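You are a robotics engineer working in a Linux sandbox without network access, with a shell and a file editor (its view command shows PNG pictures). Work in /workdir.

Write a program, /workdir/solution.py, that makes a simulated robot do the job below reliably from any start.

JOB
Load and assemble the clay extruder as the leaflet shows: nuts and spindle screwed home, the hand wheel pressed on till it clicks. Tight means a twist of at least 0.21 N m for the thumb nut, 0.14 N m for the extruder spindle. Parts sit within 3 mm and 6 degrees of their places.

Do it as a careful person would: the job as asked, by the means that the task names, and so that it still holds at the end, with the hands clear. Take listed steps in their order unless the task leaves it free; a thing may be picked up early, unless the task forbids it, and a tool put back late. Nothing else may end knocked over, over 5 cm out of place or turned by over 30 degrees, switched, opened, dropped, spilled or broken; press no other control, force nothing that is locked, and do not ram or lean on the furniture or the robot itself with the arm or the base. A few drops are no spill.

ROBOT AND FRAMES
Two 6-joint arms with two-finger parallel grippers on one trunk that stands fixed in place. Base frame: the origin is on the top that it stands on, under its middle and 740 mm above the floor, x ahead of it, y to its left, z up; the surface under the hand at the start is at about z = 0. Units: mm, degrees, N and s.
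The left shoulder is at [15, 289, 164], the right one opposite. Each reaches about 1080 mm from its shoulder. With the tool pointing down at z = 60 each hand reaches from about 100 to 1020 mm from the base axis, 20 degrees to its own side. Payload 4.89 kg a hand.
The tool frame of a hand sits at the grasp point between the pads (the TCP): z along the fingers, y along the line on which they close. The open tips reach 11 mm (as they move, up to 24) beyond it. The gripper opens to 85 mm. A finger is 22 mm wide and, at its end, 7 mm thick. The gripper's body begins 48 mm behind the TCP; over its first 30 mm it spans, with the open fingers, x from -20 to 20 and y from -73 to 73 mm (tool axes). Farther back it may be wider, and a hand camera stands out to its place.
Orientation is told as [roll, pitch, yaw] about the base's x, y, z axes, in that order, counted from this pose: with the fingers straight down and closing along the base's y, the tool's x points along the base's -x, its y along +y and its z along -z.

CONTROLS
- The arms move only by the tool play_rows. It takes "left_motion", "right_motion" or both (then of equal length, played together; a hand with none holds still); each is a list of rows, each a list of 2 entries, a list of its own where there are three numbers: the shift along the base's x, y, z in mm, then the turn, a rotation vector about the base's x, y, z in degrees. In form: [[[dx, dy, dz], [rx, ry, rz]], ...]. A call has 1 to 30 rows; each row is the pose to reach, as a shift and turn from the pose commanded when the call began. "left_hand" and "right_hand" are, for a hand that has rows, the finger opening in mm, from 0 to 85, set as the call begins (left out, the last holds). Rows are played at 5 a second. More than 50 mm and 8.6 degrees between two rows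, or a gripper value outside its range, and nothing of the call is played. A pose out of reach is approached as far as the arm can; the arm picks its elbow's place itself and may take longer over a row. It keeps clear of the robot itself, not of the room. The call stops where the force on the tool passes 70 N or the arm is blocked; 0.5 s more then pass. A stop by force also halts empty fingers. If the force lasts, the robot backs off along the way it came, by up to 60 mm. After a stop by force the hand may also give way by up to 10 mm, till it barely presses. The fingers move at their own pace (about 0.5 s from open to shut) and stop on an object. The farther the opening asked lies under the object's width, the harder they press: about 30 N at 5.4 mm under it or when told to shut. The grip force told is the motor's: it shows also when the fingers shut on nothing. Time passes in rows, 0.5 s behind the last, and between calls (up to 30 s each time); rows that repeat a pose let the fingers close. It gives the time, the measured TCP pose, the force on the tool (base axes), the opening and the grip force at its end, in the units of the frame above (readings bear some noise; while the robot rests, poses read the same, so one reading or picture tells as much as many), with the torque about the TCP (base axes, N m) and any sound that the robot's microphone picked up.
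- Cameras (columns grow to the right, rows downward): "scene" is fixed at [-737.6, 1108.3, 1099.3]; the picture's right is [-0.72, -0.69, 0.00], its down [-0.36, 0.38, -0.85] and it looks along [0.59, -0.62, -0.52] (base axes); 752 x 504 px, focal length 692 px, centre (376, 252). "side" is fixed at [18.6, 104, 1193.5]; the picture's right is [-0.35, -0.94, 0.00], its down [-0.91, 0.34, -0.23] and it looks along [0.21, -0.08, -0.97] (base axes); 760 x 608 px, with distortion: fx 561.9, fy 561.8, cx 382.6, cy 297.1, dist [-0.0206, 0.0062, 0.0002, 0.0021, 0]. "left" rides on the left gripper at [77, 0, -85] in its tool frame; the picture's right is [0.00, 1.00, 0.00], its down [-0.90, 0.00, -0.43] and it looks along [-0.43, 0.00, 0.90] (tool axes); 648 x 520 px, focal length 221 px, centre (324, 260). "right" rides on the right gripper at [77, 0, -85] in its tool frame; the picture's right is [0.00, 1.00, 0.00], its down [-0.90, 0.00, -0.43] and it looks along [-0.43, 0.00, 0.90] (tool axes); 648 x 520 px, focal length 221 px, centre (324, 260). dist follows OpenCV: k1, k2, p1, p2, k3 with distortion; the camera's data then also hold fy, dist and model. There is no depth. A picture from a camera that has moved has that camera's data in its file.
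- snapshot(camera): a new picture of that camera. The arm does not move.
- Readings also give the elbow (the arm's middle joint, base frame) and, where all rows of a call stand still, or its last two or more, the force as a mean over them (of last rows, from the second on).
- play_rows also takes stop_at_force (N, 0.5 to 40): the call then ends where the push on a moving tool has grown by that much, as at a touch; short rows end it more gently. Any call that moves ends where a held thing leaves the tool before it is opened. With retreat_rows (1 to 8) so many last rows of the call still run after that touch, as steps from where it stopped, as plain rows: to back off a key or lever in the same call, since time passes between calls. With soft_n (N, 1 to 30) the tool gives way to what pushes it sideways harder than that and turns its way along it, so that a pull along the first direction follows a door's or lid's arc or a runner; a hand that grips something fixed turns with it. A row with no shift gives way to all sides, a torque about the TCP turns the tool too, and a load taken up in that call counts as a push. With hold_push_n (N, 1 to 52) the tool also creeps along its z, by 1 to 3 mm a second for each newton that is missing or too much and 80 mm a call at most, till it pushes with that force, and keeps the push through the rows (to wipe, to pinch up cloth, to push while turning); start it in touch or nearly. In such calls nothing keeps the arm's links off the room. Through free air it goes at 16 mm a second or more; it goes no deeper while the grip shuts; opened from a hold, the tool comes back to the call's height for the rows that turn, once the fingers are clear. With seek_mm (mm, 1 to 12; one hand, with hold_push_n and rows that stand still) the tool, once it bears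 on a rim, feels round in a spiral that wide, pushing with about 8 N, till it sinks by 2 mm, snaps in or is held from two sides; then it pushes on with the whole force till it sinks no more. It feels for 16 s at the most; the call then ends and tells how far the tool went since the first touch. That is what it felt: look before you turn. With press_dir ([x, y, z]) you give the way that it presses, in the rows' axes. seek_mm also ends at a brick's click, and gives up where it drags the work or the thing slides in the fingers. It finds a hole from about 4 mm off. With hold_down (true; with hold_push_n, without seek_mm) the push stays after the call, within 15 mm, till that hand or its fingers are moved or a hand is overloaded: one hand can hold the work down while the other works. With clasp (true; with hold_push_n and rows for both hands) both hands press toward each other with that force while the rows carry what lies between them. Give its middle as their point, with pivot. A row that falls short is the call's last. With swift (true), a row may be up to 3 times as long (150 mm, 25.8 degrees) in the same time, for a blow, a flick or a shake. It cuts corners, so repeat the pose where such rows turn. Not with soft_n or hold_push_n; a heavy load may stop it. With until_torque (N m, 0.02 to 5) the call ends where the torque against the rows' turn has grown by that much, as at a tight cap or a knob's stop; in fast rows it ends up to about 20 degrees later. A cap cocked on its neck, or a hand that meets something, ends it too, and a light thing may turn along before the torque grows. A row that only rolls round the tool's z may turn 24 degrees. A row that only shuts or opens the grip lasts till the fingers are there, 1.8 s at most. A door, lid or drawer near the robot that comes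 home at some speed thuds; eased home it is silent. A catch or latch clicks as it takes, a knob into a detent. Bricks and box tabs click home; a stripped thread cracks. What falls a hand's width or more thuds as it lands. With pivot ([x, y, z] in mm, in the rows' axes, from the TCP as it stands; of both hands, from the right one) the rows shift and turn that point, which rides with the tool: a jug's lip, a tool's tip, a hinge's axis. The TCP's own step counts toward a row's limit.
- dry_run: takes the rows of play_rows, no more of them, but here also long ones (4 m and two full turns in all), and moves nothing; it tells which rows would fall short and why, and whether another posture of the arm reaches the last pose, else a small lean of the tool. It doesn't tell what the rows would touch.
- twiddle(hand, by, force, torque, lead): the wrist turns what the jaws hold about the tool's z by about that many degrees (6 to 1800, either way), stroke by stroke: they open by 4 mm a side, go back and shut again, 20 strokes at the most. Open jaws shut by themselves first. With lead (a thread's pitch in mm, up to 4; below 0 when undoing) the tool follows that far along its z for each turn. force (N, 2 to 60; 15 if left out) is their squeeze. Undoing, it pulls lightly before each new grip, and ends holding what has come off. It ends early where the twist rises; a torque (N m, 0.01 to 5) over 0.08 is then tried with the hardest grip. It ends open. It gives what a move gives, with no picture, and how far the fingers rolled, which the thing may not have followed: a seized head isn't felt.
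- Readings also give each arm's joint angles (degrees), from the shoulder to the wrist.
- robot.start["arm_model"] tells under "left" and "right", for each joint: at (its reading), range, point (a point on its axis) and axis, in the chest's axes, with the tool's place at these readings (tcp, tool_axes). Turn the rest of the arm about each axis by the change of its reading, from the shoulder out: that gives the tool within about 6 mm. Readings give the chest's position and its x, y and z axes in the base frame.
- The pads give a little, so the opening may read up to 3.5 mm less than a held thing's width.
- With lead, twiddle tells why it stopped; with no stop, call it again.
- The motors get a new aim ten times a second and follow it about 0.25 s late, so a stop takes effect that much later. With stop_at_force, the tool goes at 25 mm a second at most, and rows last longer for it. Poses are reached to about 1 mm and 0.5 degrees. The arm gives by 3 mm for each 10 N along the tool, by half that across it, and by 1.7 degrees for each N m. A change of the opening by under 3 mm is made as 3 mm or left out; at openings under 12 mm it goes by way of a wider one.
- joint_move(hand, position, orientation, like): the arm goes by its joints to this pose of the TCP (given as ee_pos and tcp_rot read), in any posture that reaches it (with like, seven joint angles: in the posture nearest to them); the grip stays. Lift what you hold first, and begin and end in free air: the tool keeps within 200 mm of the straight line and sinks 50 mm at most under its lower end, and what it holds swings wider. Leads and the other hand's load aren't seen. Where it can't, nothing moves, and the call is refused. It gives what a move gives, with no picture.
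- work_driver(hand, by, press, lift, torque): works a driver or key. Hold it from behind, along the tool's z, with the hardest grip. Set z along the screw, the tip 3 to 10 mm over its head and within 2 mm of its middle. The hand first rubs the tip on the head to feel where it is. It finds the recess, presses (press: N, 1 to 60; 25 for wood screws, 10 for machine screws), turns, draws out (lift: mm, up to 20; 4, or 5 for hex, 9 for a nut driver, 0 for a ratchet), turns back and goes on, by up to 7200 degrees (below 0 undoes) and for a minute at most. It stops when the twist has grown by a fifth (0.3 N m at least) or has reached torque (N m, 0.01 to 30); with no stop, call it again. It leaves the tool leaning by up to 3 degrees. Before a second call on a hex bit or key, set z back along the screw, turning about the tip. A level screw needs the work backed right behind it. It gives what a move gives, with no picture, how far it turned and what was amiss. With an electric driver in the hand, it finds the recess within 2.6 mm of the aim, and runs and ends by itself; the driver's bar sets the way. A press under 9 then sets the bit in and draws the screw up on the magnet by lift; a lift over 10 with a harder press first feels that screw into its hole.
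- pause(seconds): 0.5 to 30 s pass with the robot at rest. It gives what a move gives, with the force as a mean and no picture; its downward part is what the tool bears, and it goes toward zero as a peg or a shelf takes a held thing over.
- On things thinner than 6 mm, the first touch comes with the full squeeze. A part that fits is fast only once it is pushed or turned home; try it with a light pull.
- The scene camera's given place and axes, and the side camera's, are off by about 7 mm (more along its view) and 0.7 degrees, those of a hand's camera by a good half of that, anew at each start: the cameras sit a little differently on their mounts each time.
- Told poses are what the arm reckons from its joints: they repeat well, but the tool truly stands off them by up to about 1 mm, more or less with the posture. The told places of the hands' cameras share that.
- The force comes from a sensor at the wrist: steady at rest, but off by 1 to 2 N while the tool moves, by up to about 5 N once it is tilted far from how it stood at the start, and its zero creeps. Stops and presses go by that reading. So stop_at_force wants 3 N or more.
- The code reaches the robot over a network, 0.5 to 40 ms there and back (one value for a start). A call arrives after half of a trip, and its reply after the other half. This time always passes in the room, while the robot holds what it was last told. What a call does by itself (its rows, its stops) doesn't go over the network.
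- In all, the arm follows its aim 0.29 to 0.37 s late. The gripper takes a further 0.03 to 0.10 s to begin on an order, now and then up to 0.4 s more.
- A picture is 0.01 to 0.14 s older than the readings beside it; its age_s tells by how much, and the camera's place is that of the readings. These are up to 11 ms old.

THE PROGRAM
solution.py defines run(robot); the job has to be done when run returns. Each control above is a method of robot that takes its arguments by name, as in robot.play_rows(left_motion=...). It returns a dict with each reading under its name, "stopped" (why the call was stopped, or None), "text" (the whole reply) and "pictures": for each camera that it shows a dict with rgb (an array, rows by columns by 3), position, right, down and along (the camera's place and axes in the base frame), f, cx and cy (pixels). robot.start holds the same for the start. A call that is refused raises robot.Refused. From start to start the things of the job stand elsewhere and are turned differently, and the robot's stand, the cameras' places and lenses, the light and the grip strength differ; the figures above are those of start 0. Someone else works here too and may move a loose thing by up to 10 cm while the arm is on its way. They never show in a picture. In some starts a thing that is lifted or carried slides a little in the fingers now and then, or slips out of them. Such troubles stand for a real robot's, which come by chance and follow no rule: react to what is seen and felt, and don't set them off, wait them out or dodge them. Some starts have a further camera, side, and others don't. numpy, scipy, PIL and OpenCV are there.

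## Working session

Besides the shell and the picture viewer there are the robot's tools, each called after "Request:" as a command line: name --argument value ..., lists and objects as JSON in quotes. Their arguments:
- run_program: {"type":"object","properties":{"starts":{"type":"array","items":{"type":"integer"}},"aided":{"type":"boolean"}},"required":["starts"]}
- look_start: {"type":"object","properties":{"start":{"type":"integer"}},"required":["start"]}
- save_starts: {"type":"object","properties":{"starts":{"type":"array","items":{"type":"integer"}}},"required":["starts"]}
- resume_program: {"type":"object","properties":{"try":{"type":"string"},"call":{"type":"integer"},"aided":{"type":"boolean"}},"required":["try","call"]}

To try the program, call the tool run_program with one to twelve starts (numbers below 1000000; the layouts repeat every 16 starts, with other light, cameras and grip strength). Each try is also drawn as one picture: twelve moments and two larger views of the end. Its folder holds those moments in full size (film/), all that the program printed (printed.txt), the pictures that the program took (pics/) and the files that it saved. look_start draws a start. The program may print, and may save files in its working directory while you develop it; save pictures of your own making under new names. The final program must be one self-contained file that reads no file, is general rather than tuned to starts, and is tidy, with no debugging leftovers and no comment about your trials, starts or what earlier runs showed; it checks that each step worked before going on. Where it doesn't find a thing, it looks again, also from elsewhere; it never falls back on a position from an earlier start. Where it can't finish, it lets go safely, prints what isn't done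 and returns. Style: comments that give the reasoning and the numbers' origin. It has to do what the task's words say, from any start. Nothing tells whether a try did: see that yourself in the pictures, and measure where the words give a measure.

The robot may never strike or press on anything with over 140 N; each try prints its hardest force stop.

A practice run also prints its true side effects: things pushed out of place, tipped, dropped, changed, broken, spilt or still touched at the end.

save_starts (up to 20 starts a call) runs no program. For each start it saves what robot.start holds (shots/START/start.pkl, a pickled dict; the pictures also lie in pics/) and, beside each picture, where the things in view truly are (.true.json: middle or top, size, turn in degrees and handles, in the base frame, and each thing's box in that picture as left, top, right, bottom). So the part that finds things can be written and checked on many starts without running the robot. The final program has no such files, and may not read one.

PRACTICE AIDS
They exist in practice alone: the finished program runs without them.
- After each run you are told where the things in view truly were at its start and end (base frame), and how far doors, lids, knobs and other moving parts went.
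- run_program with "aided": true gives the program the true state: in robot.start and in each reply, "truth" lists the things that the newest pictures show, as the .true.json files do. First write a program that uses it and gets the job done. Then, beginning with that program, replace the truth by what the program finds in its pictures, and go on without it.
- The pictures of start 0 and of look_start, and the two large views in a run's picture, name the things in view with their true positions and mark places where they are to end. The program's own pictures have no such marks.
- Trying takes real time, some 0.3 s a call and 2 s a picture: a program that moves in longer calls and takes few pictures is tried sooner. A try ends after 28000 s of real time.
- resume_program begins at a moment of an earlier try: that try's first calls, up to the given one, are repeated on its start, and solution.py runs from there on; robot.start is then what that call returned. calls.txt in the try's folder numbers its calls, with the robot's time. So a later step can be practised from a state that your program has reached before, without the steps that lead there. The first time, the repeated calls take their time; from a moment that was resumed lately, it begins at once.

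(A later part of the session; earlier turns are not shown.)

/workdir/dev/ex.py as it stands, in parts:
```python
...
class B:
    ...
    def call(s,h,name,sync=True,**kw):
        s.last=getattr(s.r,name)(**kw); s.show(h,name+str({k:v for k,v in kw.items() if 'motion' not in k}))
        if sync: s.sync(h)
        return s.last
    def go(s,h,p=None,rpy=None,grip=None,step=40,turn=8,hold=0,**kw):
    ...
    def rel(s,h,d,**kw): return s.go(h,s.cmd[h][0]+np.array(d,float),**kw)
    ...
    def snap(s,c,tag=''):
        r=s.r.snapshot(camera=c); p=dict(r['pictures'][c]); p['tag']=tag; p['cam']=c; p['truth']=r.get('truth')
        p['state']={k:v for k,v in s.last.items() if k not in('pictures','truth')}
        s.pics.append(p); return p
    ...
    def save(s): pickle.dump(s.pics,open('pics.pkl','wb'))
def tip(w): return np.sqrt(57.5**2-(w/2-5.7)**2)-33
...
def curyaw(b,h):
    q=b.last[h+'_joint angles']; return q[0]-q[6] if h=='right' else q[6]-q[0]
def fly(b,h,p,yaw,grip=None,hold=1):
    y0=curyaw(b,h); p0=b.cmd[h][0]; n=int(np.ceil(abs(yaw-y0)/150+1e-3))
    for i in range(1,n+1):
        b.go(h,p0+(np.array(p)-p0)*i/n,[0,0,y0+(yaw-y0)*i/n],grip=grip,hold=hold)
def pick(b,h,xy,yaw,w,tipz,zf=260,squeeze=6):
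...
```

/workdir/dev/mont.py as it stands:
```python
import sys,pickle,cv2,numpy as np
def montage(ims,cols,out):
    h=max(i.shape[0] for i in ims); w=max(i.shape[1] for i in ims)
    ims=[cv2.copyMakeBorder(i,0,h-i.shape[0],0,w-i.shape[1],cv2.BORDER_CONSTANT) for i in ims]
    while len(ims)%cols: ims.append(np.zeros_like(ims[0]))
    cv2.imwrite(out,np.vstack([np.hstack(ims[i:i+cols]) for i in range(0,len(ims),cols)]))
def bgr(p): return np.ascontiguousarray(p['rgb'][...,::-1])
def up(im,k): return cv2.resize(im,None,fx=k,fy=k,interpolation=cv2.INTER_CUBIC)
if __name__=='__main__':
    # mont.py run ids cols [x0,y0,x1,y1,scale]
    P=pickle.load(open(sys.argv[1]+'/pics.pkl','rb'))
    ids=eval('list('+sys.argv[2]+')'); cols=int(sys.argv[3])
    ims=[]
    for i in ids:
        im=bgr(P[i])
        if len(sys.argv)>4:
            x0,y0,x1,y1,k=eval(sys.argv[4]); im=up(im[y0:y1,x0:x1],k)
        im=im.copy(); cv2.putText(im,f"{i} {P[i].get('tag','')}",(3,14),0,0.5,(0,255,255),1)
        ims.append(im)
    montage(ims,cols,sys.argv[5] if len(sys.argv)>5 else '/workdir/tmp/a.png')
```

```bash
cd /workdir; python3 dev/mont.py runs/010_start0 "[0,1,2,4,5,7]" 3; cat runs/010_start0/calls.txt | tail -22; ls runs/010_start0/film
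```

```text
176 518.1 s play_rows
177 519.7 s play_rows
178 521.0 s play_rows
179 523.0 s play_rows
180 523.0 s snapshot
181 525.6 s play_rows
182 527.1 s play_rows
183 527.1 s snapshot
184 528.2 s play_rows
185 528.2 s snapshot
186 529.8 s play_rows
187 532.4 s play_rows
188 532.4 s snapshot
189 534.0 s play_rows
190 535.4 s play_rows
191 537.5 s play_rows
192 538.5 s play_rows
193 538.5 s snapshot
194 538.6 s snapshot
195 540.4 s play_rows
196 540.4 s snapshot
197 540.4 s snapshot
00_517s.png
01_517s.png
02_517s.png
03_517s.png
04_517s.png
05_517s.png
06_540s.png
07_540s.png
08_540s.png
09_540s.png
10_540s.png
11_540s.png
```

View /workdir/tmp/a.png

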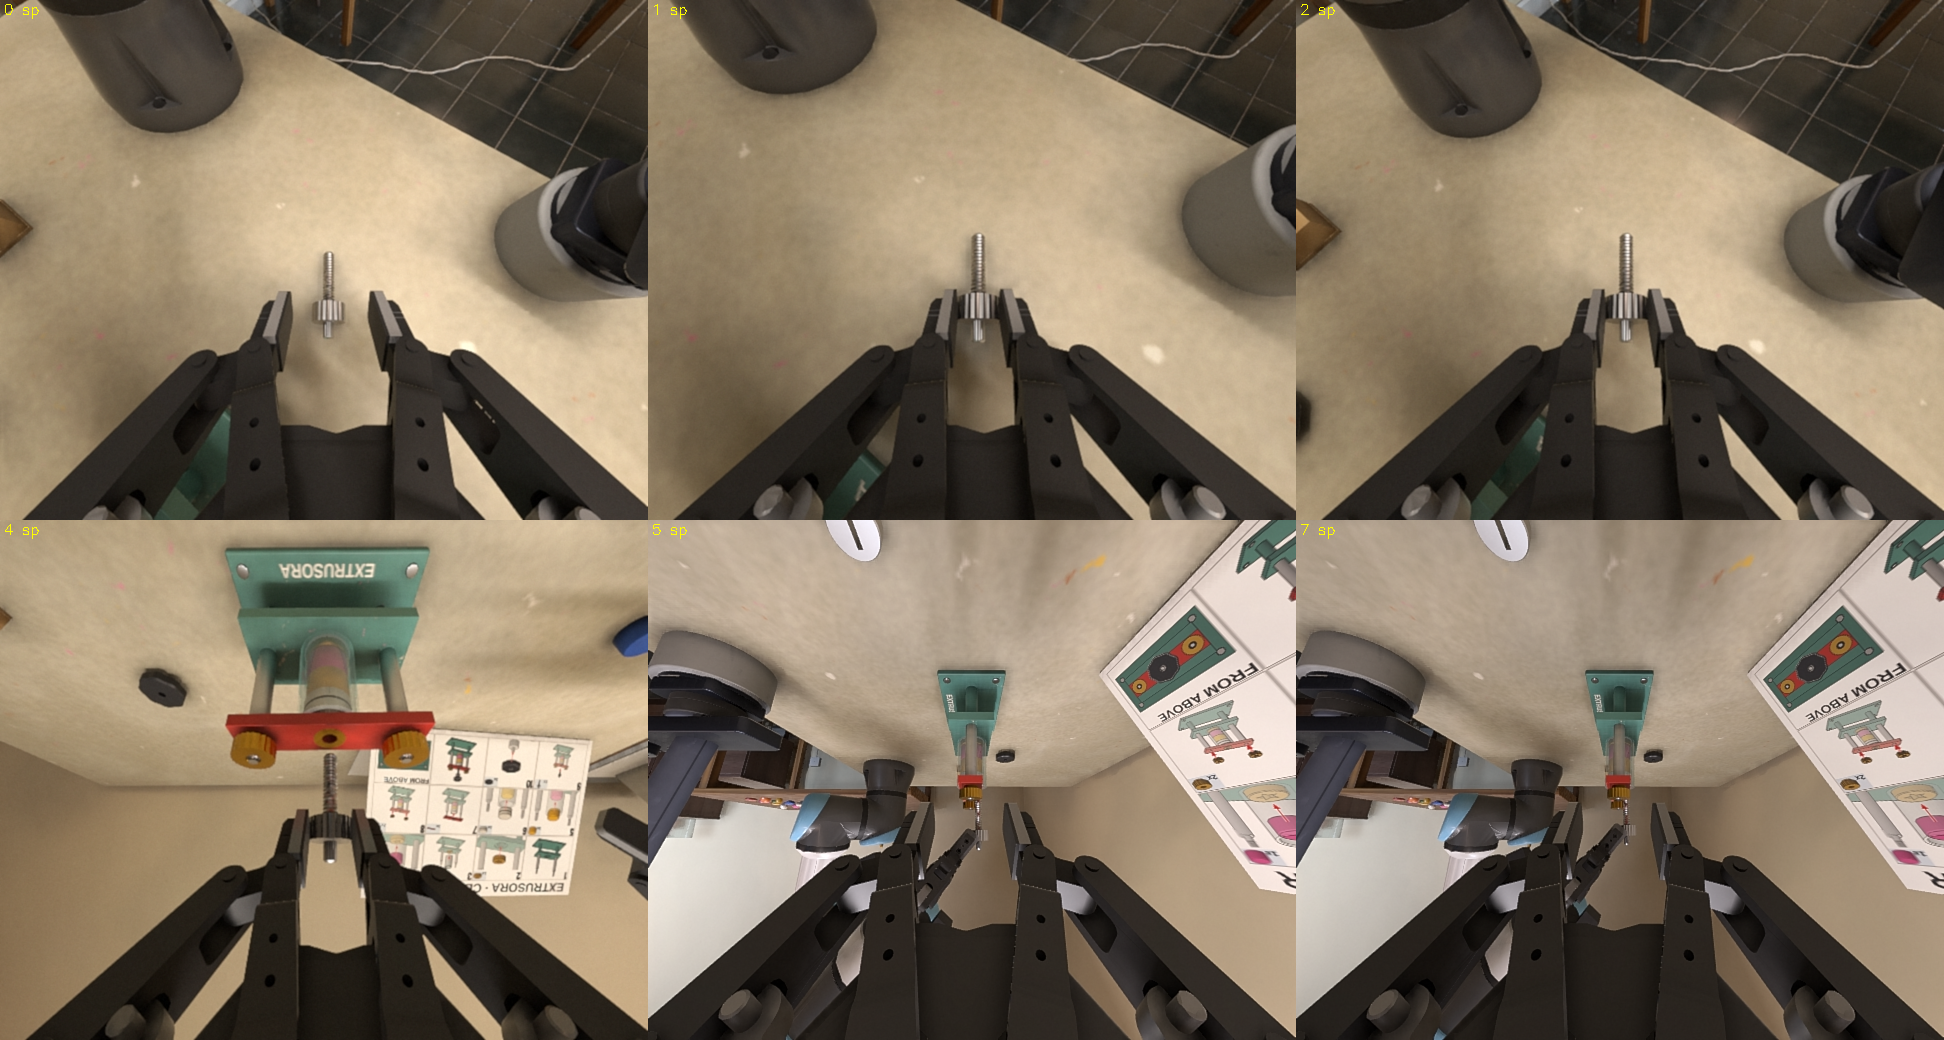

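View /workdir/runs/010_start0/film.png

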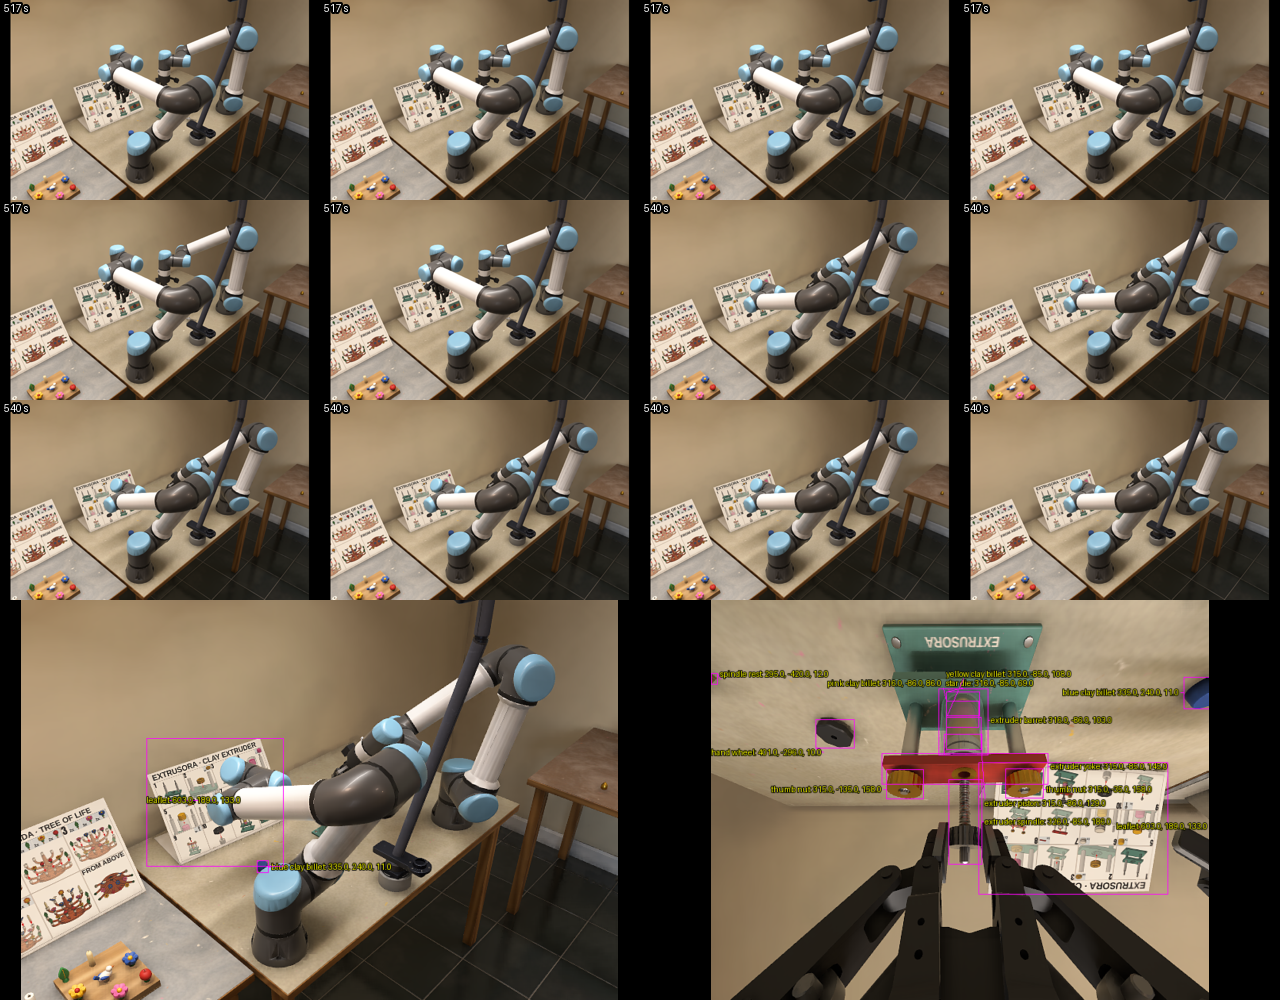

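```bash
cd /workdir; cat > solution.py <<'E'
import sys; sys.path.insert(0,'/workdir/dev')
from ex import *
def run(robot):
    b=B(robot); h='right'; b.n=150
    def sp(c=h): print([ (t['centre'],t['yaw'],t['tilt']) for t in b.snap(c,'sp')['truth'] if 'extruder spindle' in t['name']])
    b.quiet=True
    b.go('left',[315,200,300],[0,0,-90])
    b.rel(h,[0,0,5]); b.rel(h,[-8,0,0],hold=1); sp()
    b.quiet=False
    b.rel(h,[0,0,-10],step=2,stop_at_force=4); sp()
    b.rel(h,[0,0,0],hold=2,hold_push_n=10,seek_mm=5,press_dir=[0,0,-1]); sp(); print(b.last['text'][-700:])
    b.go(h,grip=40,hold=3); sp()
    b.quiet=True
    b.rel(h,[-30,0,35]); sp()
    b.rel(h,[0,0,30]);b.go(h,[340,-85,270],[0,0,0],hold=1); sp()
    b.save()
E
```

```text
(no output)
```

Request:
resume_program --try "runs/010_start0" --call 195 --aided true

```text
start 0: the program ran to its end; ended at 569 s after 15 calls; force stops 0; side effects: none; picture: runs/011_start0/film.png
truly, at the start (base frame, mm): star die middle [95.0, 28.0, 6.0], turned 18.0 degrees; extruder barrel middle [429.0, 5.0, 37.0], turned -76.0 degrees; pink clay billet middle [293.0, 327.0, 11.0], turned -26.0 degrees; yellow clay billet middle [316.0, 74.0, 11.0], turned 41.0 degrees; extruder piston middle [339.0, -209.0, 10.0], turned 179.0 degrees; extruder yoke middle [496.0, -122.0, 5.0], turned 176.0 degrees; thumb nut middle [235.0, -247.0, 8.0], turned -174.0 degrees; thumb nut middle [402.0, -520.0, 8.0], turned 71.0 degrees; extruder spindle middle [154.0, -136.0, 11.0], turned 167.0 degrees; hand wheel middle [401.0, -296.0, 10.0], turned 28.0 degrees; leaflet middle [603.0, 189.0, 133.0], turned -97.0 degrees; spindle rest middle [295.0, -420.0, 12.0], turned -90.0 degrees; blue clay billet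 middle [335.0, 240.0, 11.0], turned -90.0 degrees
truly, at the end (base frame, mm): extruder barrel middle [316.0, -86.0, 103.0], turned 11.0 degrees; pink clay billet middle [316.0, -86.0, 86.0], turned -126.0 degrees; extruder piston middle [315.0, -86.0, 129.0], turned 176.0 degrees; extruder yoke middle [315.0, -85.0, 145.0], turned -89.0 degrees; thumb nut middle [315.0, -135.0, 158.0], turned 169.0 degrees; thumb nut middle [315.0, -35.0, 158.0], turned -90.0 degrees; extruder spindle middle [315.0, -85.0, 185.0], turned 170.0 degrees; hand wheel middle [401.0, -296.0, 10.0], turned 28.0 degrees; blue clay billet middle [335.0, 240.0, 11.0], turned -90.0 degrees; ribbon die middle [235.0, 135.0, 6.0], turned -90.0 degrees; leaflet middle [603.0, 189.0, 133.0], turned -97.0 degrees; spindle rest middle [295.0, -420.0, 12.0], turned -90.0 degrees
[([318.0, -85.0, 191.0], 169.0, 1)]
go [296.4, -85.0, 213.2]{'stop_at_force': 4} r t 545.7 [295.9, -85.7, 218.1] [0.3, -39.9, 0.2] F [0.2, 0.1, 0.1] T [-0.09, 0.02, 0.01] op 25.5 29.0 stopped in row 5 (right hand): the force on the tool changed by as much as was asked; the commanded pose now lies on the row's line, as far along as t 
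[([318.0, -85.0, 186.0], 169.0, 1)]
go [295.9, -85.7, 218.1]{'hold_push_n': 10, 'seek_mm': 5, 'press_dir': [0, 0, -1]} r t 562.9 [292.0, -86.2, 214.0] [1.2, -42.5, 1.9] F [7.7, 16.0, 6.3] T [0.0, -0.01, 0.29] op 25.5 28.7  {'the right tool went since the first touch': [-3.6, -0.3, -3.9], 'hardest press of base, trunk or arm so far': '72 N', 'stops so far': 1}
[([315.0, -85.0, 185.0], 170.0, 0)]
es: [17.5, -25.4, 0.0, 116.2, 90.7, 90.2, -72.5]
left_elbow: [-116.0, 468.0, 548.1]
right_ee_pos: [292.0, -86.2, 214.0]
right_tcp_rot: [1.2, -42.5, 1.9]
right_ft_force: [7.7, 16.0, 6.3]
right_mean force: [0.15, 1.53, 6.35]
right_torque: [0.0, -0.01, 0.29]
right_opening: 25.5
right_finger_force: 28.7
right_joint angles: [54.1, -13.2, 0.0, 140.1, 157.1, 121.4, 43.1]
right_elbow: [-3.1, -495.0, 578.1]
right joints allow a turn about the tool's z of: [130.0, -220.0]
the right tool went since the first touch: [-3.6, -0.3, -3.9]
chest position: [-0.1, -0.1, 164.1]
chest axes: [[1.0, 0.0, 0.0], [0.0, 1.0, -0.0001], [0.0, 0.0001, 1.0]]
hardest press of base, trunk or arm so far: 72 N
stops so far: 1
go [292.0, -86.2, 214.0] r t 565.4 [292.1, -86.1, 214.0] [1.1, -42.5, 1.9] F [0.6, 0.5, 0.3] T [-0.11, 0.12, -0.01] op 39.6 0.1  {'hardest press of base, trunk or arm so far': '72 N', 'stops so far': 1}
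[([315.0, -85.0, 185.0], 170.0, 0)]
[([315.0, -85.0, 185.0], 170.0, 0)]
[([315.0, -85.0, 185.0], 170.0, 0)]
```

```bash
cd /workdir; tail -2 runs/011_start0/calls.txt; cat > solution.py <<'E'
import sys; sys.path.insert(0,'/workdir/dev')
from ex import *
def run(robot):
    b=B(robot); h='right'; b.n=60
    for k in ('hardest press of base, trunk or arm so far','stops so far'): pass
    def sp(c=h,n='extruder spindle'): print([ (t['centre'],t['yaw'],t['tilt']) for t in b.snap(c,'sp')['truth'] if n in t['name']])
    b.quiet=True
    b.go(h,[315.3,-85.3,260],[0,0,0],grip=45)
    b.go(h,[315.3,-85.3,216],step=10,hold=1); sp()
    for i in range(5):
        r=b.call(h,'twiddle',hand=h,by=1800,force=15,torque=0.25,lead=2); print(r['right_ee_pos'],r.get('fingers rolled'),r['stopped']); sp()
        if r['stopped']: break
    b.go(h,[315.3,-85.3,270],[0,0,curyaw(b,h)],hold=1); sp()
    pick(b,h,(401.5,-296),6,47,4,zf=280)
    print(b.last['right_opening'])
    fly(b,h,[315.3,-85.3,280],6)
    b.go(h,[315.3,-85.3,216+4+tip(47)],hold=1); sp(n='wheel')
    b.quiet=False
    b.rel(h,[0,0,-22],step=2,stop_at_force=4); sp(n='wheel')
    for i in range(8):
        b.rel(h,[0,0,-2],hold=1); print(b.last.get('sound'))
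        if abs(b.last['right_ft_force'][2])>40: break
    sp(n='wheel')
    b.save()
E
```

```text
209 569.2 s play_rows
210 569.2 s snapshot
```

Request:
resume_program --try "runs/011_start0" --call 209 --aided true

```text
start 0: the program ran to its end; ended at 703 s after 32 calls; force stops 0; side effects: press wheel is still touched; picture: runs/012_start0/film.png
truly, at the start (base frame, mm): star die middle [95.0, 28.0, 6.0], turned 18.0 degrees; extruder barrel middle [429.0, 5.0, 37.0], turned -76.0 degrees; pink clay billet middle [293.0, 327.0, 11.0], turned -26.0 degrees; yellow clay billet middle [316.0, 74.0, 11.0], turned 41.0 degrees; extruder piston middle [339.0, -209.0, 10.0], turned 179.0 degrees; extruder yoke middle [496.0, -122.0, 5.0], turned 176.0 degrees; thumb nut middle [235.0, -247.0, 8.0], turned -174.0 degrees; thumb nut middle [402.0, -520.0, 8.0], turned 71.0 degrees; extruder spindle middle [154.0, -136.0, 11.0], turned 167.0 degrees; hand wheel middle [401.0, -296.0, 10.0], turned 28.0 degrees; leaflet middle [603.0, 189.0, 133.0], turned -97.0 degrees; spindle rest middle [295.0, -420.0, 12.0], turned -90.0 degrees; blue clay billet middle [335.0, 240.0, 11.0], turned -90.0 degrees
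truly, at the end (base frame, mm): star die middle [316.0, -85.0, 69.0], turned -30.0 degrees; extruder barrel middle [316.0, -86.0, 103.0], turned 11.0 degrees; pink clay billet middle [316.0, -86.0, 86.0], turned -126.0 degrees; yellow clay billet middle [315.0, -85.0, 108.0], turned 38.0 degrees; extruder piston middle [315.0, -86.0, 129.0], turned 176.0 degrees; extruder yoke middle [315.0, -85.0, 145.0], turned -89.0 degrees; thumb nut middle [315.0, -135.0, 158.0], turned 169.0 degrees; thumb nut middle [315.0, -35.0, 158.0], turned -90.0 degrees; extruder spindle middle [315.0, -85.0, 175.0], turned 172.0 degrees; hand wheel middle [315.0, -85.0, 209.0], turned 20.0 degrees; blue clay billet middle [335.0, 240.0, 11.0], turned -90.0 degrees; ribbon die middle [235.0, 135.0, 6.0], turned -90.0 degrees; leaflet middle [603.0, 189.0, 133.0], turned -97.0 degrees; spindle rest middle [295.0, -420.0, 12.0], turned -90.0 degrees
[([315.0, -85.0, 185.0], 170.0, 0)]
[314.9, -84.6, 209.0] 1020.0 None
[([315.0, -85.0, 178.0], -131.0, 0)]
[315.1, -84.6, 205.4] 416.0 the twist at the wrist rose to the torque asked for
[([315.0, -85.0, 175.0], 172.0, 0)]
[([315.0, -85.0, 175.0], 172.0, 0)]
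49.6
[([315.0, -85.0, 226.0], 23.0, 0)]
go [315.3, -85.3, 219.7]{'stop_at_force': 4} r t 695.1 [315.6, -84.8, 226.1] [0.1, -0.1, 6.1] F [0.2, -0.1, -0.1] T [0.01, 0.02, 0.0] op 49.6 28.1 stopped in row 10 (right hand): the force on the tool change 
[([315.0, -85.0, 210.0], 23.0, 0)]
go [315.6, -84.8, 224.1] r t 696.1 [315.7, -84.7, 226.0] [0.2, -0.1, 6.1] F [-0.8, -0.7, 4.1] T [0.03, 0.01, 0.0] op 49.6 28.6  {'hardest press of base, trunk or arm so far': '72 N', 'stops so far': 1}
None
go [315.6, -84.8, 222.1] r t 697.1 [315.6, -84.9, 225.9] [0.2, -0.2, 6.1] F [0.0, 0.2, 8.8] T [0.07, -0.03, 0.01] op 49.6 28.9  {'hardest press of base, trunk or arm so far': '72 N', 'stops so far': 1}
None
go [315.6, -84.8, 220.1] r t 698.1 [315.8, -84.7, 225.8] [0.2, -0.2, 6.1] F [-2.2, -1.9, 14.4] T [0.03, 0.06, 0.01] op 49.6 28.9  {'hardest press of base, trunk or arm so far': '72 N', 'stops so far': 1}
None
go [315.6, -84.8, 218.1] r t 699.1 [315.7, -84.6, 225.5] [0.2, -0.3, 6.1] F [-1.2, -0.7, 18.3] T [0.02, 0.02, 0.01] op 49.6 28.8  {'hardest press of base, trunk or arm so far': '72 N', 'stops so far': 1}
None
go [315.6, -84.8, 216.1] r t 700.1 [315.4, -84.7, 223.7] [0.3, -0.3, 6.2] F [-1.6, 0.4, 18.3] T [-0.05, 0.05, 0.08] op 49.6 28.1  {'heard': 'snap', 'hardest press of base, trunk or arm so far': '72 N', 'stops so far': 1}
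None
go [315.6, -84.8, 214.1] r t 701.0 [315.6, -84.6, 222.4] [0.1, -0.3, 6.2] F [-2.3, -1.5, 20.2] T [-0.16, 0.1, 0.1] op 49.6 27.6  {'hardest press of base, trunk or arm so far': '72 N', 'stops so far': 1}
None
go [315.6, -84.8, 212.1] r t 702.0 [315.8, -84.8, 222.0] [0.2, -0.4, 6.2] F [-0.4, 0.1, 23.6] T [-0.1, 0.15, 0.1] op 49.2 27.9  {'hardest press of base, trunk or arm so far': '72 N', 'stops so far': 1}
None
go [315.6, -84.8, 210.1] r t 703.0 [315.6, -84.7, 219.1] [0.2, -0.4, 6.2] F [-0.9, -0.5, 22.2] T [-0.04, 0.05, 0.08] op 49.2 27.3  {'hardest press of base, trunk or arm so far': '72 N', 'stops so far': 1}
None
[([315.0, -85.0, 209.0], 20.0, 0)]
```

```bash
cd /workdir; python3 - <<'E'
import pickle,numpy as np
for s in (0,5):
  st=pickle.load(open(f'shots/{s}/start.pkl','rb'))
  print(st['chest position'],st['chest axes'],st['right_ee_pos'],st['right_tcp_rot'])
  if s==0:
    for h in ('left','right'):
      m=st['arm_model'][h]; print(h,{k:v for k,v in m.items() if k!='joints'})
      for j in m.get('joints',[]): print('  ',j)
print([ (round(pickle.load(open(f'shots/{s}/start.pkl','rb'))['left_elbow'][2]),pickle.load(open(f'shots/{s}/start.pkl','rb'))['chest position']) for s in range(16)])
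E
cat > solution.py <<'E'
import sys; sys.path.insert(0,'/workdir/dev')
from ex import *
def run(robot):
    b=B(robot); h='right'; b.n=250
    def nut(): print([ (t['centre'],t['yaw']) for t in b.snap(h,'nut')['truth'] if 'nut' in t['name'] and t['centre'][1]>-60])
    b.quiet=True
    b.go(h,[315.2,-35.2,182.7],step=15); nut()
    b.quiet=False
    for t in (0.3,0.4,0.5,0.7,1.0):
        b.call(h,'twiddle',hand=h,by=200,force=15,torque=t,lead=1.3); nut()
E
```

```text
[-0.1, -0.1, 164.1] [[1.0, -0.0002, 0.0], [0.0002, 1.0, 0.0], [0.0, 0.0, 1.0]] [509.7, -375.6, 331.1] [-0.2, -0.1, 0.0]
left {'at': [18.85, 9.67, 0.0, 80.06, 89.75, 90.01, 18.84], 'range': [[-170.0, 170.0], [-95.0, 112.0], [0.0, 0.0], [2.0, 164.0], [-66.0, 273.0], [-170.0, 170.0], [-175.0, 175.0]], 'point': [[60.0, 420.0, 0.0], [15.4, 289.4, 0.0], [15.4, 289.4, 0.0], [125.3, 390.3, 419.0], [496.3, 263.7, 420.9], [455.2, 143.5, 420.9], [549.9, 111.2, 320.9]], 'axis': [[0.0, 0.0, -1.0], [0.323, 0.9464, 0.0], [0.0, 0.0, 0.0], [0.323, 0.9464, 0.0], [-0.323, -0.9464, 0.0], [0.9464, -0.323, 0.0005], [-0.0005, 0.0, 1.0]], 'slides': [False, False, False, False, False, False, False], 'tcp': [550.0, 111.2, 178.9], 'tool_axes': [[-1.0, 0.0001, -0.0005], [0.0001, 1.0, 0.0], [0.0005, 0.0, -1.0]]}
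right {'at': [-11.52, -8.19, 0.0, 99.9, 91.83, 90.15, -11.58], 'range': [[-170.0, 170.0], [-95.0, 112.0], [0.0, 0.0], [2.0, 164.0], [-66.0, 273.0], [-170.0, 170.0], [-175.0, 175.0]], 'point': [[60.0, -420.0, 0.0], [87.5, -284.8, 0.0], [87.5, -284.8, 0.0], [2.1, -401.1, 420.7], [386.0, -479.3, 409.0], [411.4, -354.8, 409.0], [509.5, -375.1, 309.2]], 'axis': [[0.0, 0.0, 1.0], [0.1996, 0.9799, 0.0], [0.0, 0.0, 0.0], [0.1996, 0.9799, 0.0], [-0.1996, -0.9799, 0.0], [-0.9799, 0.1996, -0.0021], [0.0015, -0.0031, -1.0]], 'slides': [False, False, False, False, False, False, False], 'tcp': [509.7, -375.5, 167.2], 'tool_axes': [[-1.0, -0.0011, -0.0015], [-0.0011, 1.0, -0.0031], [0.0015, -0.0031, -1.0]]}
[0.0, 0.1, 164.0] [[1.0, 0.0, 0.0], [0.0, 1.0, 0.0], [0.0, 0.0, 1.0]] [601.9, -414.7, 349.9] [0.0, 0.0, 0.0]
[(583, [-0.1, -0.1, 164.1]), (589, [0.2, 0.0, 163.9]), (589, [0.1, -0.1, 164.1]), (588, [0.1, -0.0, 164.1]), (589, [0.1, -0.0, 164.1]), (589, [0.0, 0.1, 164.0]), (568, [-0.1, 0.0, 164.0]), (589, [-0.1, -0.0, 164.0]), (589, [-0.0, 0.0, 164.0]), (588, [0.0, 0.1, 164.2]), (574, [-0.1, 0.0, 164.0]), (589, [0.0, 0.2, 164.0]), (589, [-0.0, -0.2, 163.9]), (588, [-0.0, 0.0, 164.1]), (589, [0.0, -0.0, 163.9]), (584, [-0.1, -0.2, 163.9])]
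```

Request:
resume_program --try "runs/008_start0" --call 176 --aided true

```text
start 0: the program ran to its end; ended at 633 s after 12 calls; force stops 0; side effects: none; picture: runs/013_start0/film.png
truly, at the start (base frame, mm): star die middle [95.0, 28.0, 6.0], turned 18.0 degrees; extruder barrel middle [429.0, 5.0, 37.0], turned -76.0 degrees; pink clay billet middle [293.0, 327.0, 11.0], turned -26.0 degrees; yellow clay billet middle [316.0, 74.0, 11.0], turned 41.0 degrees; extruder piston middle [339.0, -209.0, 10.0], turned 179.0 degrees; extruder yoke middle [496.0, -122.0, 5.0], turned 176.0 degrees; thumb nut middle [235.0, -247.0, 8.0], turned -174.0 degrees; thumb nut middle [402.0, -520.0, 8.0], turned 71.0 degrees; extruder spindle middle [154.0, -136.0, 11.0], turned 167.0 degrees; hand wheel middle [401.0, -296.0, 10.0], turned 28.0 degrees; leaflet middle [603.0, 189.0, 133.0], turned -97.0 degrees; spindle rest middle [295.0, -420.0, 12.0], turned -90.0 degrees; blue clay billet middle [335.0, 240.0, 11.0], turned -90.0 degrees
truly, at the end (base frame, mm): extruder barrel middle [316.0, -86.0, 103.0], turned 11.0 degrees; pink clay billet middle [316.0, -86.0, 86.0], turned -126.0 degrees; yellow clay billet middle [315.0, -85.0, 108.0], turned 38.0 degrees; extruder piston middle [315.0, -86.0, 129.0], turned 176.0 degrees; extruder yoke middle [315.0, -85.0, 145.0], turned -89.0 degrees; thumb nut middle [315.0, -135.0, 158.0], turned 169.0 degrees; thumb nut middle [315.0, -35.0, 158.0], turned -95.0 degrees; extruder spindle middle [154.0, -136.0, 11.0], turned 167.0 degrees; hand wheel middle [401.0, -296.0, 10.0], turned 28.0 degrees; ribbon die middle [235.0, 135.0, 6.0], turned -90.0 degrees; blue clay billet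 middle [335.0, 240.0, 11.0], turned -90.0 degrees; leaflet middle [603.0, 189.0, 133.0], turned -97.0 degrees; spindle rest middle [295.0, -420.0, 12.0], turned -90.0 degrees
[([315.0, -35.0, 158.0], -89.0)]
twiddle{'hand': 'right', 'by': 200, 'force': 15, 'torque': 0.3, 'lead': 1.3} r t 534.8 [314.9, -34.6, 183.1] [-0.3, 0.9, 54.6] F [0.5, 0.0, -0.9] T [-0.01, 0.1, -0.01] op 41.4 0.0 the twist at the wrist rose to the torque asked for 
[([315.0, -35.0, 158.0], -91.0)]
twiddle{'hand': 'right', 'by': 200, 'force': 15, 'torque': 0.4, 'lead': 1.3} r t 554.5 [314.7, -34.7, 182.6] [-0.8, 0.7, 35.2] F [0.3, 0.1, -0.1] T [-0.01, 0.07, -0.01] op 41.4 0.1  {'fingers rolled': 200.0, 'strokes': 3}
[([315.0, -35.0, 158.0], -92.0)]
twiddle{'hand': 'right', 'by': 200, 'force': 15, 'torque': 0.5, 'lead': 1.3} r t 580.7 [314.6, -34.6, 182.5] [-0.9, 0.5, 16.1] F [-0.1, 0.5, -0.3] T [-0.07, 0.01, 0.01] op 41.4 0.0  {'fingers rolled': 200.0, 'strokes': 4}
[([315.0, -35.0, 158.0], -93.0)]
twiddle{'hand': 'right', 'by': 200, 'force': 15, 'torque': 0.7, 'lead': 1.3} r t 607.9 [315.4, -34.6, 182.3] [-0.6, 0.6, -4.2] F [-0.2, 0.1, -1.2] T [-0.03, 0.0, -0.01] op 42.2 0.1  {'fingers rolled': 200.0, 'strokes': 4}
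[([315.0, -35.0, 158.0], -94.0)]
twiddle{'hand': 'right', 'by': 200, 'force': 15, 'torque': 1.0, 'lead': 1.3} r t 632.8 [315.1, -34.6, 181.2] [0.1, 0.9, 51.0] F [-0.2, -0.2, -0.3] T [0.02, -0.01, -0.01] op 41.4 0.0 it turns too hard, or the strokes slip, at about 0.40 N m 
[([315.0, -35.0, 158.0], -95.0)]
```

```bash
cd /workdir; ls runs/012_start0 runs/012_start0/pics | head -30; f=$(ls runs/012_start0/pics/*.json | head -1); cat $f | head -c 800; df -h /workdir | tail -1; du -sh runs; python3 - <<'E'
import cv2,numpy as np,sys
sys.path.insert(0,'dev'); from mont import *
ims=[cv2.resize(cv2.imread(f'shots/{s}/pics/000_{h}.png'),None,fx=.6,fy=.6,interpolation=cv2.INTER_AREA)[:200] for s in range(0,16) for h in (['left'] if s%2 else ['right'])]
montage(ims,4,'tmp/a.png')
E
```

```text
runs/012_start0:
calls.txt
film
film.png
pics
pics.pkl
printed.txt
solution.py

runs/012_start0/pics:
254_right.json
254_right.png
257_right.json
257_right.png
260_right.json
260_right.png
262_right.json
262_right.png
266_right.json
266_right.png
269_right.json
269_right.png
271_right.json
271_right.png
274_right.json
274_right.png
276_right.json
276_right.png
285_right.json
285_right.png
{"position": [237.9, -85.4, 301.2], "right": [-0.0019, 1.0, -0.0074], "down": [0.9031, 0.005, 0.4295], "along": [0.4295, -0.0059, -0.9031], "f": 221.0, "cx": 324.0, "cy": 260.0, "age_s": 0.05}/dev/vda        252G  1.8G   80G   3% /
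253M	runs
```

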